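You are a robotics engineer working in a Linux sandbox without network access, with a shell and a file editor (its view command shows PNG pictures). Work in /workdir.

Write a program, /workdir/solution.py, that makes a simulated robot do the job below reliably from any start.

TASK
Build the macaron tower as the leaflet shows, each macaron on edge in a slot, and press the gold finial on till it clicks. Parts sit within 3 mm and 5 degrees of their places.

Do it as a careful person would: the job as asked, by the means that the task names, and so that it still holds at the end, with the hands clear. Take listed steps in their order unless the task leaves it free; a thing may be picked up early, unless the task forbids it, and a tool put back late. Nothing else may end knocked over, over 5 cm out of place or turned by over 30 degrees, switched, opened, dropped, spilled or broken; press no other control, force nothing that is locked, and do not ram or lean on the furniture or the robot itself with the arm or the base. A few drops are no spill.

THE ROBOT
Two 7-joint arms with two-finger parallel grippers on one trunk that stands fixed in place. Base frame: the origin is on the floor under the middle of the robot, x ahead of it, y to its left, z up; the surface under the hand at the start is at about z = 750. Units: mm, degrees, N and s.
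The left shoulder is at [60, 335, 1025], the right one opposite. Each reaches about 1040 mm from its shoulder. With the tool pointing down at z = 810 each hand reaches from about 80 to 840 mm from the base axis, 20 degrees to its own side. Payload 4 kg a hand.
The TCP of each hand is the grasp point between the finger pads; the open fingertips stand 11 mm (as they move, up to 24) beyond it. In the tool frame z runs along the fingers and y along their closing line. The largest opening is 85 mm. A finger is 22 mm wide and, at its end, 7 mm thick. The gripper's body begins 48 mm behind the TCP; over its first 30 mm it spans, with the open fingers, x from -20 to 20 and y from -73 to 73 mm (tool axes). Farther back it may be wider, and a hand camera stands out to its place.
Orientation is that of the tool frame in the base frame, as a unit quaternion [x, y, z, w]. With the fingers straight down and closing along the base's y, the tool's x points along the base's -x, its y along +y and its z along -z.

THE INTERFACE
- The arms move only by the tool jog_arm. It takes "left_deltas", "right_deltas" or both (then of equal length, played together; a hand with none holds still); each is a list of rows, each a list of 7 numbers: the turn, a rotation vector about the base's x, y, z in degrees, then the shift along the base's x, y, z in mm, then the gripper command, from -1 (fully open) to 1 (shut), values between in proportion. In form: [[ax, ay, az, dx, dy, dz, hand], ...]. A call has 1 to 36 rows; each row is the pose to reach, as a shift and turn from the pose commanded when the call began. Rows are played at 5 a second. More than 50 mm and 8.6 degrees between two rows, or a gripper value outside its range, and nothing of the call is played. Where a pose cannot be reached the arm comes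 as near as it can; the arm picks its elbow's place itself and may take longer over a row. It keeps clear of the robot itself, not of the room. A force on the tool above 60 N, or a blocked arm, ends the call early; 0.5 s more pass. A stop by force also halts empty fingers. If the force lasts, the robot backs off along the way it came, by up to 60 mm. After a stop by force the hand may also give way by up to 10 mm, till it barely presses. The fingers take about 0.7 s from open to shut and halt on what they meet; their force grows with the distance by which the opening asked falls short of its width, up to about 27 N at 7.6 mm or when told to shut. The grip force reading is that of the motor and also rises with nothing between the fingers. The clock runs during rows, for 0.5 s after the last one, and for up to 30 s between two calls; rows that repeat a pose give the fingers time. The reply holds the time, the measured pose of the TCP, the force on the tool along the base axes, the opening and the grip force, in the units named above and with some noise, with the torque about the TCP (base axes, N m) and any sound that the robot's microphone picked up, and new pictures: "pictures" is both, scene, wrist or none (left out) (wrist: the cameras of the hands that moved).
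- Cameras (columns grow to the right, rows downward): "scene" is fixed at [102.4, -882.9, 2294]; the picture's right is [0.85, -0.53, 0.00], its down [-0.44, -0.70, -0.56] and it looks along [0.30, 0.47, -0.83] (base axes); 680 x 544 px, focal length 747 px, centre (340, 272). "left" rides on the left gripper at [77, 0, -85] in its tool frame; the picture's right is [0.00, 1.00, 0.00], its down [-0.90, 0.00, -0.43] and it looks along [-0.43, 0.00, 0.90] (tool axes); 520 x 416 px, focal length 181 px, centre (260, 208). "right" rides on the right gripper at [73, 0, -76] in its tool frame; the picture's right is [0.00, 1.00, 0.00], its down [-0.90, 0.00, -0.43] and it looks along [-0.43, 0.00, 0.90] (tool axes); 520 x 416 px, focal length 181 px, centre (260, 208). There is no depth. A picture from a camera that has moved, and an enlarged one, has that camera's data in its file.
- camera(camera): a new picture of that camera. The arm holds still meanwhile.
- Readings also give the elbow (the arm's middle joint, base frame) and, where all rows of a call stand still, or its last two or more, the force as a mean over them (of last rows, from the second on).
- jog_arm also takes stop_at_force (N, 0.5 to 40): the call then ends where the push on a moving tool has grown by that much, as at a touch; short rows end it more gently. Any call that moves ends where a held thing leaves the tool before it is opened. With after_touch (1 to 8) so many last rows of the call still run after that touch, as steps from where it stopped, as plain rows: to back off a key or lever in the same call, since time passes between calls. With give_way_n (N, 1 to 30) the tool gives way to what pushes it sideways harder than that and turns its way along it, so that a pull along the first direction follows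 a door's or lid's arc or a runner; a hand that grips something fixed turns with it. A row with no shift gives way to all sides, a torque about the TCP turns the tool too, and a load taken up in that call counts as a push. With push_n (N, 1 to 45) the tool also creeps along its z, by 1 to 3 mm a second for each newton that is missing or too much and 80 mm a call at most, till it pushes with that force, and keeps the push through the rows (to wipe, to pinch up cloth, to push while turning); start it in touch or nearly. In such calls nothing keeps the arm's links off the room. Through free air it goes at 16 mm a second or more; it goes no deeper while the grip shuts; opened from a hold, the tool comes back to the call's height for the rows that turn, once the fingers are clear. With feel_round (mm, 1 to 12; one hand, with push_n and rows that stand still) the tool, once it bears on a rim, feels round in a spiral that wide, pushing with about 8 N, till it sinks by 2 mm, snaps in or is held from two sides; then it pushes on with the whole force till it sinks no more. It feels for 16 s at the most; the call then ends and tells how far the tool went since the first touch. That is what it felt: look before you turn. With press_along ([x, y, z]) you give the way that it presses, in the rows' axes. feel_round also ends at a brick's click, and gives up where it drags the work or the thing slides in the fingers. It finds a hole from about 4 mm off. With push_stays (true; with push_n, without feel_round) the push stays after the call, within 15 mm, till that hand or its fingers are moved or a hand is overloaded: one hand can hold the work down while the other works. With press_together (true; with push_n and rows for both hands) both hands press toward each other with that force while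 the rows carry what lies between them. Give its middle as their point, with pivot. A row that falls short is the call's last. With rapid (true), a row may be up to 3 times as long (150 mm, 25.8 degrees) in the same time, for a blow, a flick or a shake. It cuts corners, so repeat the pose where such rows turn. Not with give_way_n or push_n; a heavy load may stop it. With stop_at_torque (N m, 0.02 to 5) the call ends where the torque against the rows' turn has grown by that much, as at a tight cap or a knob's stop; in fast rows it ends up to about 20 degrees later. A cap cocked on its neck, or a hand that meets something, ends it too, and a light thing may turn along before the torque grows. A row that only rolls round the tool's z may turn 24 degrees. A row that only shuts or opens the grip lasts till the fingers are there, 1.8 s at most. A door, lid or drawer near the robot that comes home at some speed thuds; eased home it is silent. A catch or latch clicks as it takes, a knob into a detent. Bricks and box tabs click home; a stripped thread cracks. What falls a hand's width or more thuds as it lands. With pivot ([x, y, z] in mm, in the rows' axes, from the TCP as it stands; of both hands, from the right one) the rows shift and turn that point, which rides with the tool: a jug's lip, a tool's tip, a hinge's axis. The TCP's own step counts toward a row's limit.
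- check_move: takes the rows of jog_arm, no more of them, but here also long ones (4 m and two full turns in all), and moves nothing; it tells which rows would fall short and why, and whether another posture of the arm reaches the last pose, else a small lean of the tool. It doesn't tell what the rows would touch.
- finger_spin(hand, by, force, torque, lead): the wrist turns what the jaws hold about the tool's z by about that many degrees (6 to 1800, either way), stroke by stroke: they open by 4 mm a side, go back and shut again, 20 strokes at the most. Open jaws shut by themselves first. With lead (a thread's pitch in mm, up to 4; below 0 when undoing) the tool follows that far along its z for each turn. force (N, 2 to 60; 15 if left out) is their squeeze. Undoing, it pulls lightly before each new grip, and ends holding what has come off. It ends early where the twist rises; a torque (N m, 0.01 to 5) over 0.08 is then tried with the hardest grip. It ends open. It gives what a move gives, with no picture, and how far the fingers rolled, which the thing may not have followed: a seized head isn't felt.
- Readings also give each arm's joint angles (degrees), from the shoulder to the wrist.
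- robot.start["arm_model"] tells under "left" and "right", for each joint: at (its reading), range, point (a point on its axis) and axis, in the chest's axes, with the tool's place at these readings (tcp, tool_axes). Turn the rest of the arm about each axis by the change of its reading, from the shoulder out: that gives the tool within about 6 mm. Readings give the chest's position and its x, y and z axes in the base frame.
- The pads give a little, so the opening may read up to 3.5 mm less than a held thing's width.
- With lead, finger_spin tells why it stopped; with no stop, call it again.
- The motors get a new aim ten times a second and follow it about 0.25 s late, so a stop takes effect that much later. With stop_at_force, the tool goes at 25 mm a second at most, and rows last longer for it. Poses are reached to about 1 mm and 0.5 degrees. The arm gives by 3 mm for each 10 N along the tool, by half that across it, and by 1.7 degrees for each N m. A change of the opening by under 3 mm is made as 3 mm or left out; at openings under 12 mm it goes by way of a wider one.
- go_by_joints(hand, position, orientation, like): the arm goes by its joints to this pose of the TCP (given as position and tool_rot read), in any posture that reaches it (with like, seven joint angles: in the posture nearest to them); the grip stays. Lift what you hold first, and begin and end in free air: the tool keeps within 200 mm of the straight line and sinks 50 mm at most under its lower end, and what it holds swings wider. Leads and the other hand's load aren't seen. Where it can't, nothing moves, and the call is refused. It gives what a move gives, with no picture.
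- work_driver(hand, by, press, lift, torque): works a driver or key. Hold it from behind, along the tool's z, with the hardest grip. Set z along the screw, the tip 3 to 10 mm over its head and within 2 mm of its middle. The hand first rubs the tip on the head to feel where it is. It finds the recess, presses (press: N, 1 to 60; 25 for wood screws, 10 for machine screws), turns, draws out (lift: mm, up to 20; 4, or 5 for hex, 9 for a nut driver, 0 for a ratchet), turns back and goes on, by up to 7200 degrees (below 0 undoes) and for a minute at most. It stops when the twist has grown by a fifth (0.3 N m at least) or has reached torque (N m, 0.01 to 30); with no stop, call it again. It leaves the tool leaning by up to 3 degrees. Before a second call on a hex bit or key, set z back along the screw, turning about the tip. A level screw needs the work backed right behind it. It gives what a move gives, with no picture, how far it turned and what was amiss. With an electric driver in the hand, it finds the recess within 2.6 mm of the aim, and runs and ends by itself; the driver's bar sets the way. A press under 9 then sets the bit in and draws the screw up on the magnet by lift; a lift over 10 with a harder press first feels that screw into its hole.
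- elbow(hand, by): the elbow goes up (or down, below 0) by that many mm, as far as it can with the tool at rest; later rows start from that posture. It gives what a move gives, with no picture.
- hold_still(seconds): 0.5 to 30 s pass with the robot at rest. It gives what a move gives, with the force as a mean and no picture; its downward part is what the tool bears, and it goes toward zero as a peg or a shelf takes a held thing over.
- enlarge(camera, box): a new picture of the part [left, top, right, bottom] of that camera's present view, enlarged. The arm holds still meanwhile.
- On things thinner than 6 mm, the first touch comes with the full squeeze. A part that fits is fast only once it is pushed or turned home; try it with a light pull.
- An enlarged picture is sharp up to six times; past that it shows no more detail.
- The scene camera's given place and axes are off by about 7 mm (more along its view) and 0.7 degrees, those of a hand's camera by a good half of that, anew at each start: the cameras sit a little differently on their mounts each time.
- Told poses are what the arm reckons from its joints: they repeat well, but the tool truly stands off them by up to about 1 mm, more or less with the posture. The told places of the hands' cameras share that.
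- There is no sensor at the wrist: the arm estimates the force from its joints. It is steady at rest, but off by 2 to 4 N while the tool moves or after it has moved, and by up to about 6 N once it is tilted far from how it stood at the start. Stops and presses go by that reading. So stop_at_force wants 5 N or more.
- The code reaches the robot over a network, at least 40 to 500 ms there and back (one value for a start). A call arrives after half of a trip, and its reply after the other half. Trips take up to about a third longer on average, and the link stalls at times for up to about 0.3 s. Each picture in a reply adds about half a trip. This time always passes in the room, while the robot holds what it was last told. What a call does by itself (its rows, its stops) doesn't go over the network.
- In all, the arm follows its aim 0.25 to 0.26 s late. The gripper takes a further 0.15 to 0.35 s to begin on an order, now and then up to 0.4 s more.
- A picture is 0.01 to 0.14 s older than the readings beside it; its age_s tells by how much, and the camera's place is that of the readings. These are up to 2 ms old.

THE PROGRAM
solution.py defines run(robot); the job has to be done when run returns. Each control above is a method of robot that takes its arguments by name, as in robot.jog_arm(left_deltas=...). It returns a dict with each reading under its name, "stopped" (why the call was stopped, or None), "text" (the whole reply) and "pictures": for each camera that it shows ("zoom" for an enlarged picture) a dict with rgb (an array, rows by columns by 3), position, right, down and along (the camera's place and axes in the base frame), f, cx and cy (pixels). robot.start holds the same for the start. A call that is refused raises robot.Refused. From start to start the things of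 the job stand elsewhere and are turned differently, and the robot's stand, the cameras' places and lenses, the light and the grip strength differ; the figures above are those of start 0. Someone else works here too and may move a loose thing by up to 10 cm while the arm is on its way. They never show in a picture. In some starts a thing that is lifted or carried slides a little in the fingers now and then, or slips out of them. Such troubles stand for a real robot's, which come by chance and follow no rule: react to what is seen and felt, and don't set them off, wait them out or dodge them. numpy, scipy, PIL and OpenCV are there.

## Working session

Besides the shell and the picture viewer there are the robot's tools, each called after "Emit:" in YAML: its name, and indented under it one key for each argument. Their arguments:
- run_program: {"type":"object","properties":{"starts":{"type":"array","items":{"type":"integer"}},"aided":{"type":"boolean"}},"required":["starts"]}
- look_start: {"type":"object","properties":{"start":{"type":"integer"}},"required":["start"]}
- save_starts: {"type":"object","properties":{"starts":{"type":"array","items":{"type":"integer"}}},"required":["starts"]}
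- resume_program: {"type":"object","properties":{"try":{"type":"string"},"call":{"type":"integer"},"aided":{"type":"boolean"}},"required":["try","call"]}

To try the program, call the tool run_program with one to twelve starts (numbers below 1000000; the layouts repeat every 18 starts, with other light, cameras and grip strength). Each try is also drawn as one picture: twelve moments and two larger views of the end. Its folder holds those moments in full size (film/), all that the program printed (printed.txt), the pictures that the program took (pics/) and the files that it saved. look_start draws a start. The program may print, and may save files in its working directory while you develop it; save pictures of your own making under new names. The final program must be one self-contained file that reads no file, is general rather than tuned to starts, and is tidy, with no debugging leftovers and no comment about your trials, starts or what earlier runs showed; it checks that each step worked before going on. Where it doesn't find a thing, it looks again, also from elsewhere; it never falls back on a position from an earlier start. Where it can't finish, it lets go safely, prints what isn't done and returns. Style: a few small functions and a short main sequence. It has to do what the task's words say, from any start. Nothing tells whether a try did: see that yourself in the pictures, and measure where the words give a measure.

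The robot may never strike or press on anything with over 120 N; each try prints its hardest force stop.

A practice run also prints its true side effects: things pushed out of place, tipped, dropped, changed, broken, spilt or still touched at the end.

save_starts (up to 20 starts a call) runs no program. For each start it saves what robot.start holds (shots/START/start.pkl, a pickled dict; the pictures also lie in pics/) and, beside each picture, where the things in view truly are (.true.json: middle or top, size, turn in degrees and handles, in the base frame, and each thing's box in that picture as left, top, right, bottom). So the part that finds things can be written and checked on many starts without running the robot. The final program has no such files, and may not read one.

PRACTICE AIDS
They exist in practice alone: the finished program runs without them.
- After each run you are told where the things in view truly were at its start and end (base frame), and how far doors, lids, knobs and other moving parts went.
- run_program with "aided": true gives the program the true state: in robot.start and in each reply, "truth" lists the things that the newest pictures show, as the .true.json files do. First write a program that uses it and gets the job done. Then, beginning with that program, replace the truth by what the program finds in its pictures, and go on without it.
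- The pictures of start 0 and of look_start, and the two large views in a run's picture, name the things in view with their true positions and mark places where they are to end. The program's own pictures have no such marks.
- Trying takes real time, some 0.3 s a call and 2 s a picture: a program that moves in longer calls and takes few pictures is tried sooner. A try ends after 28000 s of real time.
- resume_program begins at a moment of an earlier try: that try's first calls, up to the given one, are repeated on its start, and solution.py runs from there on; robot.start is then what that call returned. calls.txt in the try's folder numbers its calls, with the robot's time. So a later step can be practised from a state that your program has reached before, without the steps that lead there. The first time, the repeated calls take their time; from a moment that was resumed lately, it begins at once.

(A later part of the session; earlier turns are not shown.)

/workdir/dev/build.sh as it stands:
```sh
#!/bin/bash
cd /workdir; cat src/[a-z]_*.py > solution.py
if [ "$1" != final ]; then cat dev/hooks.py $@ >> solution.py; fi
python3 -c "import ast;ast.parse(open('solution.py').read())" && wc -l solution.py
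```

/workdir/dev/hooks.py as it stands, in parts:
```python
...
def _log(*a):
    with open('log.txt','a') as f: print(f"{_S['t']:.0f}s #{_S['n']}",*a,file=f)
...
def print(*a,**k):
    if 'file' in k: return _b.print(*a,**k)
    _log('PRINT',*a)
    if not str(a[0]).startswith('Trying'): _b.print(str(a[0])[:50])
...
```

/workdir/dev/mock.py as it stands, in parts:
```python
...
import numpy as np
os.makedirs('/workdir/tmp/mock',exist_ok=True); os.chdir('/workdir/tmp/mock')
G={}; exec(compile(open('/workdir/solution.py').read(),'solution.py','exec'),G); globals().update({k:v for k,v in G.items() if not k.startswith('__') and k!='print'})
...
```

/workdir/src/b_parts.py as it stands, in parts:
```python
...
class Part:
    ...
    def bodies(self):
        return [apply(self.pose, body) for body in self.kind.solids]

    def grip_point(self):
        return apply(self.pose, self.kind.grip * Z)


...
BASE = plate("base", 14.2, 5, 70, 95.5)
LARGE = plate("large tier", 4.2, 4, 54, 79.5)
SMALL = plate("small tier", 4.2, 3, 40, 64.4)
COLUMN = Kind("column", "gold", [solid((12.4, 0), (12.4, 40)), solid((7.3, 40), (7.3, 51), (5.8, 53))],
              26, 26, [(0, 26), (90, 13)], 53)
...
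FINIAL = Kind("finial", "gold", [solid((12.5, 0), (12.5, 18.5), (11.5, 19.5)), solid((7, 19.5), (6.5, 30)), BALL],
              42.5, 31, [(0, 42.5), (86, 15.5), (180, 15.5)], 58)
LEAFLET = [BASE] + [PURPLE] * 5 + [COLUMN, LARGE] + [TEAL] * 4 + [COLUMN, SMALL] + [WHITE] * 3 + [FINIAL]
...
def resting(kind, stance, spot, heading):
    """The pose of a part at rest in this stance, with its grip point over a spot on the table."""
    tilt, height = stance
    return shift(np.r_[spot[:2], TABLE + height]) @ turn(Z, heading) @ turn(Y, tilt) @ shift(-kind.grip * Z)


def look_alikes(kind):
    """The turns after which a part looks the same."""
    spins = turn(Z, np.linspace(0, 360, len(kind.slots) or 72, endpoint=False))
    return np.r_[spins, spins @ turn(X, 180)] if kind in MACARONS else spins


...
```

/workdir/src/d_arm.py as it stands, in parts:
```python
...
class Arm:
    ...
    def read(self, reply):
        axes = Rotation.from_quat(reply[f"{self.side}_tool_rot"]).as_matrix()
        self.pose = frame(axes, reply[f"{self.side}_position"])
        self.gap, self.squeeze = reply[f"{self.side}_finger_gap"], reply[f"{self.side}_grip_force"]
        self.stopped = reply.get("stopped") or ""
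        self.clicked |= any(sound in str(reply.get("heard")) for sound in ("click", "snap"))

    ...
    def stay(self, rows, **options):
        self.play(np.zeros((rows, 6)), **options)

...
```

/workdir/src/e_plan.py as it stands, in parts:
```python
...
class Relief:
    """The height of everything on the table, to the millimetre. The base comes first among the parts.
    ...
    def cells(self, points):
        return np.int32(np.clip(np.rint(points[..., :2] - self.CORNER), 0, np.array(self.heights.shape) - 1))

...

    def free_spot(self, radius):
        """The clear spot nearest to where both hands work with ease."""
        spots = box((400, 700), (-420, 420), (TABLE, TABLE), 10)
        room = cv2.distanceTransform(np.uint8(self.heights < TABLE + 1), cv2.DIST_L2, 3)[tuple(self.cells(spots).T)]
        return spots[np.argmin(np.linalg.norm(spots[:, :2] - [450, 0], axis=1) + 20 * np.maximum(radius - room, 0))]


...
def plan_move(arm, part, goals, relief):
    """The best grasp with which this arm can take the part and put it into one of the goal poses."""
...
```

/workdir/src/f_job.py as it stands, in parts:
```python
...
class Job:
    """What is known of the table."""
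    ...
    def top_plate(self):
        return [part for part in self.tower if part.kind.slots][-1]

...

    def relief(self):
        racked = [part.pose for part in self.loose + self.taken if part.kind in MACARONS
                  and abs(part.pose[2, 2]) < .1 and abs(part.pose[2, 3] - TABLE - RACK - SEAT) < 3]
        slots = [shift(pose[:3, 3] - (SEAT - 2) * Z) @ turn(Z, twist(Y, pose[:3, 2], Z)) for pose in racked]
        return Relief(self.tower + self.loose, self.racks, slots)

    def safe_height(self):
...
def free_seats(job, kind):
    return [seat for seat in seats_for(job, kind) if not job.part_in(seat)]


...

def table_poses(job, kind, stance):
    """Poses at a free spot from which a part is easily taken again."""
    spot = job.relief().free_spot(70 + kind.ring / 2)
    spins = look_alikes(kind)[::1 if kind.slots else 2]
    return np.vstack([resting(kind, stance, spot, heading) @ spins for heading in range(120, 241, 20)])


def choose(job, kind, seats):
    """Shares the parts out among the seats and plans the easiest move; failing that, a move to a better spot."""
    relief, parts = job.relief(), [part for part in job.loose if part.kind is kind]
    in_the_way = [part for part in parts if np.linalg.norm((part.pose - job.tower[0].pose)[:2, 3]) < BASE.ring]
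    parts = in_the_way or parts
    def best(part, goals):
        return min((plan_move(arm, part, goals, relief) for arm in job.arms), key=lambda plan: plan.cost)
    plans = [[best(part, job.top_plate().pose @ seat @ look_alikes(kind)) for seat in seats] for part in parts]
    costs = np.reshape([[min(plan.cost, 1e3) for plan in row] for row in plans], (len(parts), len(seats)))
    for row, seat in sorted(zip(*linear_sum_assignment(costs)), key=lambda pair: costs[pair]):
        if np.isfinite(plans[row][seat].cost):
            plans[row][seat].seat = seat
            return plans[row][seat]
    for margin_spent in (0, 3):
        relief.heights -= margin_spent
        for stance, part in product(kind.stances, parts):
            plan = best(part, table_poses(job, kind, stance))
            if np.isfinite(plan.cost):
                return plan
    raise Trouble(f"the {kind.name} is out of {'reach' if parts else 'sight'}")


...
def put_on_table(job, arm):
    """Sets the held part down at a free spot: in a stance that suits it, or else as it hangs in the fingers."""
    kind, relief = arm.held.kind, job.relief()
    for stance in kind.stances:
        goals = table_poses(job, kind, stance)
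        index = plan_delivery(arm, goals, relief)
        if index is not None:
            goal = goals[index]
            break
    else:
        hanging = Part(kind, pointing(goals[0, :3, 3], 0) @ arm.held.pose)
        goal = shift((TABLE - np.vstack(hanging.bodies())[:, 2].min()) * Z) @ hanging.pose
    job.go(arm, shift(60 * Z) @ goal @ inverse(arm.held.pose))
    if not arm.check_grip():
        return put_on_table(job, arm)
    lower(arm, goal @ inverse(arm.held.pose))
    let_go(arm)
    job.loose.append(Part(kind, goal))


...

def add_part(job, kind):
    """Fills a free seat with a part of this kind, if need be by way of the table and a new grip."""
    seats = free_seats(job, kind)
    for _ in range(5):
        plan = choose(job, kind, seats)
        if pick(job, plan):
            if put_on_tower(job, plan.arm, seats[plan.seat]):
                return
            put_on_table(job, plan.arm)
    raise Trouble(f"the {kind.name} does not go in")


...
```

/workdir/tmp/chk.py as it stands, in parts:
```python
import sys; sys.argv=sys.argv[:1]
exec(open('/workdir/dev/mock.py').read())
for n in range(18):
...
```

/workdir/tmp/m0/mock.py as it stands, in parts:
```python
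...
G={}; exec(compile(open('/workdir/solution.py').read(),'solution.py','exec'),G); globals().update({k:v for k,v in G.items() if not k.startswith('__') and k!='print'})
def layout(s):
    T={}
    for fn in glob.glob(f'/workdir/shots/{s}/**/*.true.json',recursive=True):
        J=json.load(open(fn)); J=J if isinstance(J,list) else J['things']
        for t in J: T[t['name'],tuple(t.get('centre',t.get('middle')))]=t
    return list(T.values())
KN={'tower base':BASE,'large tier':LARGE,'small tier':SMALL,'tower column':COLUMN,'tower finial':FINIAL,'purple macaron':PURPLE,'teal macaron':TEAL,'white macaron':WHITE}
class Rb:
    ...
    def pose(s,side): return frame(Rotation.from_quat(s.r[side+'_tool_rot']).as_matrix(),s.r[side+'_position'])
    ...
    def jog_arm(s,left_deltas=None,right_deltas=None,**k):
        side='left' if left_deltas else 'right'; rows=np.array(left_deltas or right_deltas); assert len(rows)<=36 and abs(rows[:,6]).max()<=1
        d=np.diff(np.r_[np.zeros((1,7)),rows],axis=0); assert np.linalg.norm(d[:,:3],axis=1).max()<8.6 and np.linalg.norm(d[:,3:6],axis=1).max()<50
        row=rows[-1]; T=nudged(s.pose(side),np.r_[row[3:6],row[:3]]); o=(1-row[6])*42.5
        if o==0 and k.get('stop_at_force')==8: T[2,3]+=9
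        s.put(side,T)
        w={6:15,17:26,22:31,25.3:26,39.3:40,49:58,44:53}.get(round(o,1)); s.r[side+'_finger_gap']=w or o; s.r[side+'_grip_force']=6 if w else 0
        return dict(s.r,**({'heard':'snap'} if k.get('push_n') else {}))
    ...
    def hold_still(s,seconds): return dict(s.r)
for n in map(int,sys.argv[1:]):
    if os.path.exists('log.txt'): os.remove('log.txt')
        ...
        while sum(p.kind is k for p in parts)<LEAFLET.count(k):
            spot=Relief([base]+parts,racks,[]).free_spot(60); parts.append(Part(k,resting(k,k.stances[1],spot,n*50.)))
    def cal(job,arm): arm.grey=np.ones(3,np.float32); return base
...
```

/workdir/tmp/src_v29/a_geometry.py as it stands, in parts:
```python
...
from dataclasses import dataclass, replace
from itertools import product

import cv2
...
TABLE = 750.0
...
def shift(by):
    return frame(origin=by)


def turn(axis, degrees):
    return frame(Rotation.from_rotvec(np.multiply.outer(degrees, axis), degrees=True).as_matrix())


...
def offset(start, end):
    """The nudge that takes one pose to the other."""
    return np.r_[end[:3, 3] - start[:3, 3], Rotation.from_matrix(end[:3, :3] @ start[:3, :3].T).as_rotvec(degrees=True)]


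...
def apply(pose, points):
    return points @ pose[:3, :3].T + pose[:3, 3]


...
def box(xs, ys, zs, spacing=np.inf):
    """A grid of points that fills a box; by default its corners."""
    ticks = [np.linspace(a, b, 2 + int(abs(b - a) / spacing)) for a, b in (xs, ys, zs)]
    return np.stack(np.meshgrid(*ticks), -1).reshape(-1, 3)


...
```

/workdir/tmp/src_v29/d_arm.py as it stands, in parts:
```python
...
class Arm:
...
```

View /workdir/tmp/a.png

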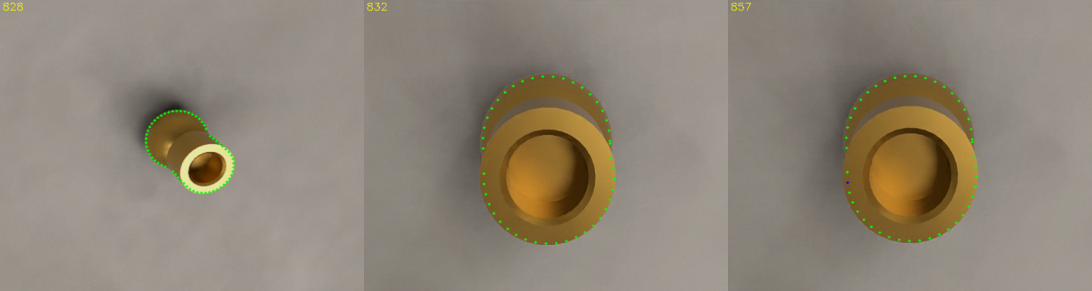

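```bash
cd /workdir && cat > tmp/anywhere.py <<'E'
"""mock: a gold part lies anywhere; is it brought to the tower?  argv: seed count"""
import sys; seed,count=map(int,sys.argv[1:3]); sys.argv=sys.argv[:1]
src=open('/workdir/dev/mock.py').read().replace('/workdir/tmp/mock',f'/workdir/tmp/m{seed%2}'); exec(src[:src.index('for n in map')])
rng=np.random.default_rng(seed); G['_fit']=lambda v,k,p,s,a=None:(p,.9); G['_log']=lambda *a:None
picks=[0]; _pick=G['pick']
def pk(j,p): picks[0]+=1; return _pick(j,p)
G['pick']=pk
for it in range(count):
    n=int(rng.integers(18)); job=Job(Rb(n)); parts=[]; racks=[]
    for a in job.arms: a.grey=np.ones(3,np.float32)
    for t in layout(n):
        k=KN.get(t['name']); c=np.array(t['centre'],float)
        if k is BASE: base=Part(BASE,min(resting(BASE,BASE.stances[0],c,t['yaw']-90)@look_alikes(BASE),key=lambda p:p[0,0]))
        elif k in MACARONS: parts.append(Part(k,resting(k,(90,30),c,t['yaw']+90))); racks.append(apply(shift(c*[1,1,0]+760*Z)@turn(Z,t['yaw']),box((-38,38),(-32,32),(0,0))))
        elif k in(LARGE,SMALL): parts.append(Part(k,resting(k,k.stances[0],c,t['yaw']-90)))
    kind,stance=[(FINIAL,1),(FINIAL,2),(COLUMN,1),(FINIAL,1),(COLUMN,1)][it%5]
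    job.tower=[base]; job.racks=racks; job.loose=parts
    for k in LEAFLET[1:18 if kind is FINIAL else rng.choice([6,12])]:
        if k is FINIAL: break
        job.tower.append(Part(k,job.top_plate().pose@free_seats(job,k)[0]))
        p=next((p for p in job.loose if p.kind is k),None)
        if p: job.loose.remove(p); job.taken.append(p)
    rel=job.relief(); room=cv2.distanceTransform(np.uint8(rel.heights<TABLE+1),cv2.DIST_L2,3)
    while True:
        spot=np.array([rng.uniform(310,860),rng.uniform(-560,500),TABLE]); part=Part(kind,resting(kind,kind.stances[stance],spot,rng.uniform(0,360)))
        gap=room[tuple(rel.cells(np.vstack(part.bodies())).T)].min()
        if gap>0 and rng.random()<np.exp(-gap/60)+.15: break
    job.loose.append(part); picks[0]=0; az=np.degrees(np.arctan2(part.pose[1,2],part.pose[0,2]))
    try: G['add_part'](job,kind); r='ok'
    except Trouble as e: r=str(e)
    print(r,kind.name,stance,picks[0],n,spot[:2].round(),round(az),'gap',round(gap),'to base',round(np.linalg.norm(spot[:2]-base.pose[:2,3])),flush=True); G['_S']['fits']=[]
E
dev/build.sh; (timeout 550 python3 tmp/anywhere.py 0 150 > tmp/any0.txt 2>&1 &  timeout 550 python3 tmp/anywhere.py 1 150 > tmp/any1.txt 2>&1; wait); cat tmp/any[01].txt | grep '^ok' | cut -d' ' -f2-4 | sort | uniq -c; cat tmp/any[01].txt | grep -v '^ok' | tail -40
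```

```text
1315 solution.py
     34 column 1 1
     48 column 1 2
     24 column 1 3
     18 finial 1 1
     61 finial 1 2
     33 finial 1 3
     16 finial 2 2
     36 finial 2 3
      3 finial 2 4
the column does not go in column 1 5 1 [ 608. -242.] 152 gap 4 to base 206
the finial does not go in finial 1 5 1 [ 434. -428.] 104 gap 32 to base 375
solution.py:1238: RuntimeWarning: invalid value encountered in arccos
  s=f"{kind.name} {p} tilt {np.degrees(np.arccos(min(1,ax[2]))):.1f} az {np.degrees(np.arctan2(ax[1],ax[0])):.0f}"+(f" yaw {np.degrees(np.arctan2(pose[1,0],pose[0,0])):.1f}" if kind.slots else '')
the finial is out of reach finial 1 0 15 [418. 470.] -118 gap 2 to base 510
the column does not go in column 1 5 1 [ 429. -480.] -162 gap 62 to base 427
the finial does not go in finial 2 5 17 [ 571. -422.] 132 gap 42 to base 357
the column does not go in column 1 5 8 [378. 339.] 93 gap 97 to base 442
the column does not go in column 1 5 13 [600. 345.] 65 gap 52 to base 325
the finial does not go in finial 1 5 1 [ 526. -417.] 41 gap 11 to base 356
the column is out of reach column 1 0 11 [779. 305.] 49 gap 1 to base 282
the finial does not go in finial 2 5 17 [ 379. -164.] 86 gap 68 to base 259
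the column is out of reach column 1 0 0 [ 553. -129.] -148 gap 4 to base 145
the finial is out of reach finial 1 0 11 [734. 498.] 28 gap 2 to base 464
the finial does not go in finial 2 5 17 [ 511. -106.] 103 gap 1 to base 116
the column does not go in column 1 5 8 [421. 468.] 107 gap 18 to base 514
the finial does not go in finial 2 5 16 [447. 402.] 3 gap 1 to base 357
the finial does not go in finial 1 5 1 [ 579. -440.] 12 gap 32 to base 385
the finial does not go in finial 1 5 1 [ 315. -232.] 168 gap 52 to base 260
solution.py:1238: RuntimeWarning: invalid value encountered in arccos
  s=f"{kind.name} {p} tilt {np.degrees(np.arccos(min(1,ax[2]))):.1f} az {np.degrees(np.arctan2(ax[1],ax[0])):.0f}"+(f" yaw {np.degrees(np.arctan2(pose[1,0],pose[0,0])):.1f}" if kind.slots else '')
the column does not go in column 1 5 8 [ 400. -162.] 114 gap 16 to base 361
the finial does not go in finial 2 5 17 [570. 288.] -129 gap 2 to base 360
the column does not go in column 1 5 4 [514. 192.] -53 gap 3 to base 204
the column does not go in column 1 5 4 [350. -10.] 10 gap 93 to base 224
the finial does not go in finial 1 5 1 [ 545. -399.] 37 gap 1 to base 340
the column does not go in column 1 5 8 [497. 469.] 38 gap 24 to base 478
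the finial is out of reach finial 1 0 16 [502. 479.] 121 gap 11 to base 403
the column is out of reach column 1 0 0 [314. 490.] 170 gap 10 to base 599
the column does not go in column 1 5 16 [471. 211.] -56 gap 3 to base 198
the column does not go in column 1 5 8 [439.  87.] 136 gap 34 to base 267
```

```bash
cd /workdir && cat > tmp/case.py <<'E'
import sys; CASES=eval(sys.argv[1]); sys.argv=['',0,0]
s=open('/workdir/tmp/anywhere.py').read()
s=s.replace('for it in range(count):','for it,(n_,k_,st_,x_,y_,az_,lv_) in enumerate(CASES):').replace('n=int(rng.integers(18))','n=n_').replace('kind,stance=[(FINIAL,1),(FINIAL,2),(COLUMN,1),(FINIAL,1),(COLUMN,1)][it%5]','kind,stance=G[k_],st_').replace('rng.choice([6,12])','lv_')
s=s.replace('rng.uniform(310,860),rng.uniform(-560,500)','x_,y_').replace('rng.uniform(0,360)','az_').replace('if gap>0 and rng.random()<np.exp(-gap/60)+.15: break','break')
s=s.replace("def pk(j,p): picks[0]+=1;","def pk(j,p): picks[0]+=1; print('    pick',p.arm.side,p.part.grip_point().round(),'tilt',round(np.degrees(np.arccos(np.clip(p.part.pose[2,2],-1,1)))),'az',round(np.degrees(np.arctan2(p.part.pose[1,2],p.part.pose[0,2]))),G['_tool'](p.part.pose@p.grasp),'w',p.width,'cost %.1f'%p.cost);")
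exec(s)
E
python3 tmp/case.py "[(1,'FINIAL',1,434,-428,104,0),(8,'COLUMN',1,378,339,93,6),(8,'COLUMN',1,378,339,93,12),(17,'FINIAL',2,571,-422,132,0),(4,'COLUMN',1,350,-10,10,6),(4,'COLUMN',1,350,-10,10,12),(13,'COLUMN',1,600,345,65,6),(5,'FINIAL',1,400,-300,20,0),(6,'FINIAL',1,800,300,0,0)]" 2>&1 | grep -v -i -E 'warning|s=f'
```

```text
    pick right [ 434. -428.  766.] tilt 86 az 104 lean 14 camz -0.24 head -76 w 31 cost 0.4
    pick right [400.  74. 766.] tilt 86 az 180 lean 31 camz 0.52 head -0 w 31 cost 5.6
    pick right [400.  74. 766.] tilt 86 az 140 lean 31 camz 0.52 head -40 w 31 cost 5.5
    pick right [400.  74. 766.] tilt 86 az 140 lean 31 camz 0.52 head -40 w 31 cost 5.5
    pick right [400.  74. 766.] tilt 86 az 140 lean 31 camz 0.52 head -40 w 31 cost 5.5
the finial does not go in finial 1 5 1 [ 434. -428.] 104 gap 32 to base 375
    pick left [378. 339. 763.] tilt 90 az 93 lean 20 camz -0.34 head -87 w 26 cost 1.0
    pick right [419.  94. 763.] tilt 90 az 180 lean 30 camz 0.50 head -0 w 26 cost 3.0
ok column 1 2 8 [378. 339.] 93 gap 97 to base 442
    pick left [378. 339. 763.] tilt 90 az 93 lean 20 camz -0.34 head -87 w 26 cost 1.0
    pick right [419.  94. 763.] tilt 90 az 180 lean 30 camz -0.50 head 180 w 26 cost 5.3
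    pick right [419.  94. 763.] tilt 90 az 160 lean 30 camz -0.50 head 160 w 26 cost 5.2
    pick right [419.  94. 763.] tilt 90 az 160 lean 30 camz -0.50 head 160 w 26 cost 5.2
    pick right [419.  94. 763.] tilt 90 az 160 lean 30 camz -0.50 head 160 w 26 cost 5.2
the column does not go in column 1 5 8 [378. 339.] 93 gap 97 to base 442
    pick right [ 571. -422.  766.] tilt 180 az 132 lean 5 camz -0.09 head -8 w 31 cost 0.1
    pick left [448.  -5. 766.] tilt 180 az -160 lean 10 camz -0.17 head 30 w 31 cost 0.2
    pick left [448.  -5. 766.] tilt 180 az -160 lean 10 camz -0.17 head 30 w 31 cost 0.2
    pick left [448.  -5. 766.] tilt 180 az 180 lean 10 camz -0.17 head 30 w 31 cost 0.2
    pick left [448.  -5. 766.] tilt 180 az -160 lean 10 camz -0.17 head 30 w 31 cost 0.2
the finial does not go in finial 2 5 17 [ 571. -422.] 132 gap 41 to base 356
    pick left [350. -10. 763.] tilt 90 az 10 lean 30 camz 0.50 head -170 w 26 cost 2.5
ok column 1 1 4 [350. -10.] 10 gap 93 to base 224
    pick left [350. -10. 763.] tilt 90 az 10 lean 10 camz -0.17 head 10 w 26 cost 0.5
    pick right [400.  -5. 763.] tilt 90 az -120 lean 5 camz -0.09 head 60 w 26 cost 0.3
    pick right [400.  -5. 763.] tilt 90 az -140 lean 10 camz -0.17 head 40 w 26 cost 0.3
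    pick right [400.  -5. 763.] tilt 90 az -140 lean 10 camz -0.17 head 40 w 26 cost 0.3
    pick right [400.  -5. 763.] tilt 90 az -140 lean 10 camz -0.17 head 40 w 26 cost 0.3
the column does not go in column 1 5 4 [350. -10.] 10 gap 93 to base 224
    pick left [600. 345. 763.] tilt 90 az 65 lean 0 camz 0.00 head 65 w 26 cost 0.2
    pick left [448.  -5. 763.] tilt 90 az -120 lean 30 camz 0.50 head 60 w 26 cost 2.5
ok column 1 2 13 [600. 345.] 65 gap 52 to base 325
    pick right [ 400. -300.  766.] tilt 86 az 20 lean 31 camz -0.52 head 20 w 31 cost 3.8
    pick right [448.  -5. 792.] tilt 0 az 0 lean 20 camz -0.34 head -30 w 31 cost 0.6
ok finial 1 2 5 [ 400. -300.] 20 gap 22 to base 390
    pick left [800. 300. 766.] tilt 86 az 0 lean 14 camz 0.24 head 0 w 31 cost 0.4
    pick left [448.  -5. 766.] tilt 86 az -120 lean 36 camz 0.59 head 60 w 31 cost 2.3
    pick left [448.  -5. 792.] tilt 0 az 0 lean 5 camz 0.09 head -90 w 31 cost 0.5
ok finial 1 3 6 [800. 300.] 0 gap 0 to base 295
```

```bash
cd /workdir && python3 - <<'E'
def sub(f,a,b):
    s=open(f).read(); assert s.count(a)==1,(f,a,s.count(a)); open(f,'w').write(s.replace(a,b))
e,f='src/e_plan.py','src/f_job.py'
sub(e,'''    def free_spot(self, radius):
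        """The clear spot nearest to where both hands work with ease."""
''','''    def free_spots(self, radius):
        """A few clear spots, the one first that is nearest to where both hands work with ease."""
''')
sub(e,'''        return spots[np.argmin(np.linalg.norm(spots[:, :2] - [450, 0], axis=1) + 20 * np.maximum(radius - room, 0))]
''','''        costs = np.linalg.norm(spots[:, :2] - [450, 0], axis=1) + 20 * np.maximum(radius - room, 0)
        for _ in range(4):
            spot = spots[costs.argmin()]
            costs[np.linalg.norm(spots - spot, axis=1) < 100] = np.inf
            yield spot
''')
sub(f,'''    def relief(self):
''','''    def relief(self, without=None):
''')
sub(f,'''        return Relief(self.tower + self.loose, self.racks, slots)
''','''        return Relief(self.tower + [part for part in self.loose if part is not without], self.racks, slots)
''')
s=open(f).read(); a=s.index('def table_poses'); b=s.index('def choose')
s=s[:a]+'''def easiest(job, part, goals, relief):
    return min((plan_move(arm, part, goals, relief) for arm in job.arms), key=lambda plan: plan.cost)


def stopovers(job, part):
    """Sets of poses in which to put a part down, the best first: in its handiest stance, or on the way to that."""
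    kind, relief = part.kind, job.relief(without=part)
    spots, spins = list(relief.free_spots(70 + kind.ring / 2)), look_alikes(kind)[::1 if kind.slots else 2]
    handier = []
    for stance in kind.stances:
        headings = range(0, 360, 30) if stance[0] % 180 else [0]
        poses = [resting(kind, stance, spot, heading) for spot in spots for heading in headings]
        if handier:
            onward = np.vstack(handier[:4])
            costs = np.array([easiest(job, Part(kind, pose), onward, relief).cost for pose in poses])
            poses = [poses[index] for index in np.argsort(costs) if np.isfinite(costs[index])]
        handier = [pose @ spins for pose in poses] or handier
        yield from handier


'''+s[b:]
open(f,'w').write(s)
sub(f,'''    def best(part, goals):
        return min((plan_move(arm, part, goals, relief) for arm in job.arms), key=lambda plan: plan.cost)
    plans = [[best(part, job.top_plate().pose @ seat @ look_alikes(kind)) for seat in seats] for part in parts]
''','''    places = [job.top_plate().pose @ seat @ look_alikes(kind) for seat in seats]
    plans = [[easiest(job, part, goals, relief) for goals in places] for part in parts]
''')
sub(f,'''    for margin_spent in (0, 3):
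        relief.heights -= margin_spent
        for stance, part in product(kind.stances, parts):
            plan = best(part, table_poses(job, kind, stance))
            if np.isfinite(plan.cost):
                return plan
''','''    for margin_spent in (0, 3):
        relief.heights -= margin_spent
        for part in parts:
            for goals in stopovers(job, part):
                plan = easiest(job, part, goals, relief)
                if np.isfinite(plan.cost):
                    return plan
''')
sub(f,'''    for stance in kind.stances:
        goals = table_poses(job, kind, stance)
        index''','''    for goals in stopovers(job, arm.held):
        index''')
sub('src/a_geometry.py','from itertools import product\n','')
sub('dev/mock.py','Relief([base]+parts,racks,[]).free_spot(60)','next(Relief([base]+parts,racks,[]).free_spots(60))')
E
grep -n "product" src/*.py; dev/build.sh; time python3 tmp/case.py "[(1,'FINIAL',1,434,-428,104,0),(8,'COLUMN',1,378,339,93,12),(17,'FINIAL',2,571,-422,132,0),(4,'COLUMN',1,350,-10,10,12),(13,'COLUMN',1,600,345,65,12),(5,'FINIAL',1,400,-300,20,0),(6,'FINIAL',1,800,300,0,0),(0,'COLUMN',1,495,-396,158,12)]" 2>&1 | grep -v -i -E 'warning|s=f'
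```

```text
1330 solution.py
    pick right [ 434. -428.  766.] tilt 86 az 104 lean 41 camz -0.66 head 104 w 31 cost 4.0
    pick left [439. 173. 792.] tilt 0 az 0 lean 10 camz -0.17 head -10 w 31 cost 0.3
ok finial 1 2 1 [ 434. -428.] 104 gap 32 to base 375
    pick left [378. 339. 763.] tilt 90 az 93 lean 15 camz -0.26 head 93 w 26 cost 1.2
    pick right [448. 193. 763.] tilt 90 az -60 lean 50 camz 0.77 head 120 w 26 cost 2.3
ok column 1 2 8 [378. 339.] 93 gap 97 to base 442
    pick right [ 571. -422.  766.] tilt 180 az 132 lean 40 camz -0.64 head 62 w 31 cost 3.1
    pick right [ 429. -104.  766.] tilt 86 az -60 lean 46 camz 0.72 head 120 w 31 cost 2.0
ok finial 2 2 17 [ 571. -422.] 132 gap 41 to base 356
    pick left [350. -10. 763.] tilt 90 az 10 lean 5 camz -0.09 head -80 w 53 cost 6.5
    pick left [400.  -5. 763.] tilt 90 az 60 lean 50 camz 0.77 head -120 w 26 cost 2.8
ok column 1 2 4 [350. -10.] 10 gap 93 to base 224
    pick left [600. 345. 763.] tilt 90 az 65 lean 10 camz -0.17 head 65 w 26 cost 0.3
    pick left [ 468. -104.  763.] tilt 90 az 60 lean 50 camz 0.77 head -120 w 26 cost 2.3
ok column 1 2 13 [600. 345.] 65 gap 52 to base 325
    pick right [ 400. -300.  766.] tilt 86 az 20 lean 31 camz -0.52 head 20 w 31 cost 3.8
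    pick right [448.  -5. 792.] tilt 0 az 0 lean 20 camz -0.34 head -30 w 31 cost 0.6
ok finial 1 2 5 [ 400. -300.] 20 gap 22 to base 390
    pick left [800. 300. 766.] tilt 86 az 0 lean 14 camz 0.24 head 0 w 31 cost 0.9
    pick right [ 690. -133.  766.] tilt 86 az -90 lean 46 camz 0.72 head 90 w 31 cost 1.4
ok finial 1 2 6 [800. 300.] 0 gap 0 to base 295
    pick right [ 495. -396.  763.] tilt 90 az 158 lean 0 camz -0.00 head -22 w 26 cost 0.6
    pick right [448. 193. 763.] tilt 90 az -60 lean 50 camz 0.77 head 120 w 26 cost 2.2
ok column 1 2 0 [ 495. -396.] 158 gap 25 to base 410
real	0m21.238s
user	0m21.177s
sys	0m0.240s
```

```bash
cd /workdir && python3 - <<'E'
f='src/f_job.py'
s=open(f).read(); a=s.index('def stopovers'); b=s.index('def choose')
s=s[:a]+'''def table_poses(kind, stance, spots):
    """For each spot and heading, the look-alike poses of a part at rest there."""
    headings = range(0, 360, 30) if stance[0] % 180 else [0]
    spins = look_alikes(kind)[::1 if kind.slots else 2]
    return np.array([resting(kind, stance, spot, heading) @ spins for spot in spots for heading in headings])


def stopovers(job, part):
    """Sets of poses in which to put a part down, the best first: in its handiest stance, or on the way to that."""
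    kind, relief = part.kind, job.relief(without=part)
    spots = list(relief.free_spots(70 + kind.ring / 2))
    for spot in spots:
        yield np.vstack(table_poses(kind, kind.stances[0], [spot]))
    handier = np.vstack(table_poses(kind, kind.stances[0], spots))
    for stance in kind.stances[1:]:
        options, onward = table_poses(kind, stance, spots), handier[::1 + len(handier) // 400]
        costs = np.array([easiest(job, Part(kind, poses[0]), onward, relief).cost for poses in options])
        handier = np.vstack(options[costs <= costs.min() + 1.5])
        yield handier


'''+s[b:]
open(f,'w').write(s)
E
dev/build.sh; (timeout 570 python3 tmp/anywhere.py 0 150 > tmp/any0.txt 2>&1 &  timeout 570 python3 tmp/anywhere.py 1 150 > tmp/any1.txt 2>&1; wait); cat tmp/any[01].txt | grep '^ok' | cut -d' ' -f2-4 | sort | uniq -c; cat tmp/any[01].txt | grep -v -E '^ok|arning|s=f' | tail -40
```

```text
1335 solution.py
     34 column 1 1
     69 column 1 2
     14 column 1 3
     18 finial 1 1
     78 finial 1 2
     22 finial 1 3
     12 finial 2 2
     46 finial 2 3
      2 finial 2 4
the finial is out of reach finial 1 0 15 [418. 470.] -118 gap 2 to base 510
the column is out of reach column 1 0 11 [779. 305.] 49 gap 1 to base 282
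the column is out of reach column 1 0 0 [ 553. -129.] -148 gap 4 to base 145
the finial is out of reach finial 1 0 11 [734. 498.] 28 gap 2 to base 464
the column is out of reach column 1 0 0 [314. 490.] 170 gap 10 to base 599
```

```bash
cd /workdir && cat > dev/drop2.py <<'E'

# ======== induced drops (practice only) ========
_D={'rng':None,'n':{}}
_jog=Arm.jog
def _jog2(self,pose,step=30,**o):
    if _D['rng'] is None: _D['rng']=np.random.default_rng(int(abs(self.robot.start['left_position'][0]*10)+self.robot.start['pictures']['scene']['rgb'].sum()%1000))
    way=offset(self.pose,pose); far=np.linalg.norm(way[:3])
    if self.held and _sys._getframe(1).f_code.co_name=='go' and self.held.kind not in MACARONS and far>40:
        k=self.held.kind.name; most={'finial':4,'column':4}.get(k,1)
        if _D['n'].get(k,0)<most and _D['rng'].random()<min(.6,far/(900 if self.held.kind.slots else 400)):
            _D['n'][k]=_D['n'].get(k,0)+1
            count=int(min(34,1+max(far/step,np.linalg.norm(way[3:])/6))); at=int(_D['rng'].integers(0,max(count-2,1)))
            rows=[[*(way[3:]*s),*(way[:3]*s),1-2*(self.opening if i<at else self.gap+8)/85] for i,s in enumerate(np.r_[np.arange(1,count+1)/count,1,1,1].clip(0,min(1,(at+4)/count)))][:min(36,at+6)]
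            self.read(self.robot.jog_arm(**{f"{self.side}_deltas":rows})); _log('DROP',k,self.pose[:3,3])
            self.stay(3)
    return _jog(self,pose,step,**o)
Arm.jog=_jog2
E
dev/build.sh dev/drop2.py; cat dev/sum.py | head -30
```

```text
1352 solution.py
"""summary of runs: python3 dev/sum.py 030"""
import sys,glob,re,collections
for d in sorted(sum([glob.glob(f'/workdir/runs/{a}*') for a in sys.argv[1:]],[]),key=lambda s:(s.split('_')[0],int(s.split('start')[1]))):
    L=open(d+'/log.txt').read().split('\n'); T=[re.sub(r'^\d+s ','',l).replace('TROUBLE ','').replace(' macaron','')[:60] for l in L if 'TROUBLE' in l]
    fm=max([float(m.group(2)) for l in L for m in [re.search(r'gap (2[2-6]\.\d) (\S+)',l)] if m and float(m.group(2))<12]+[0])
    print(d.split('/')[-1],L[-2].split(' ')[:2],'picks',sum('CHOOSE' in l for l in L),'lowers',sum('LOWER' in l for l in L),'refused',sum('REFUSED' in l for l in L),'Fmax',fm,T[:6],'CRASH' if any('Traceback' in l for l in L) else '')
```

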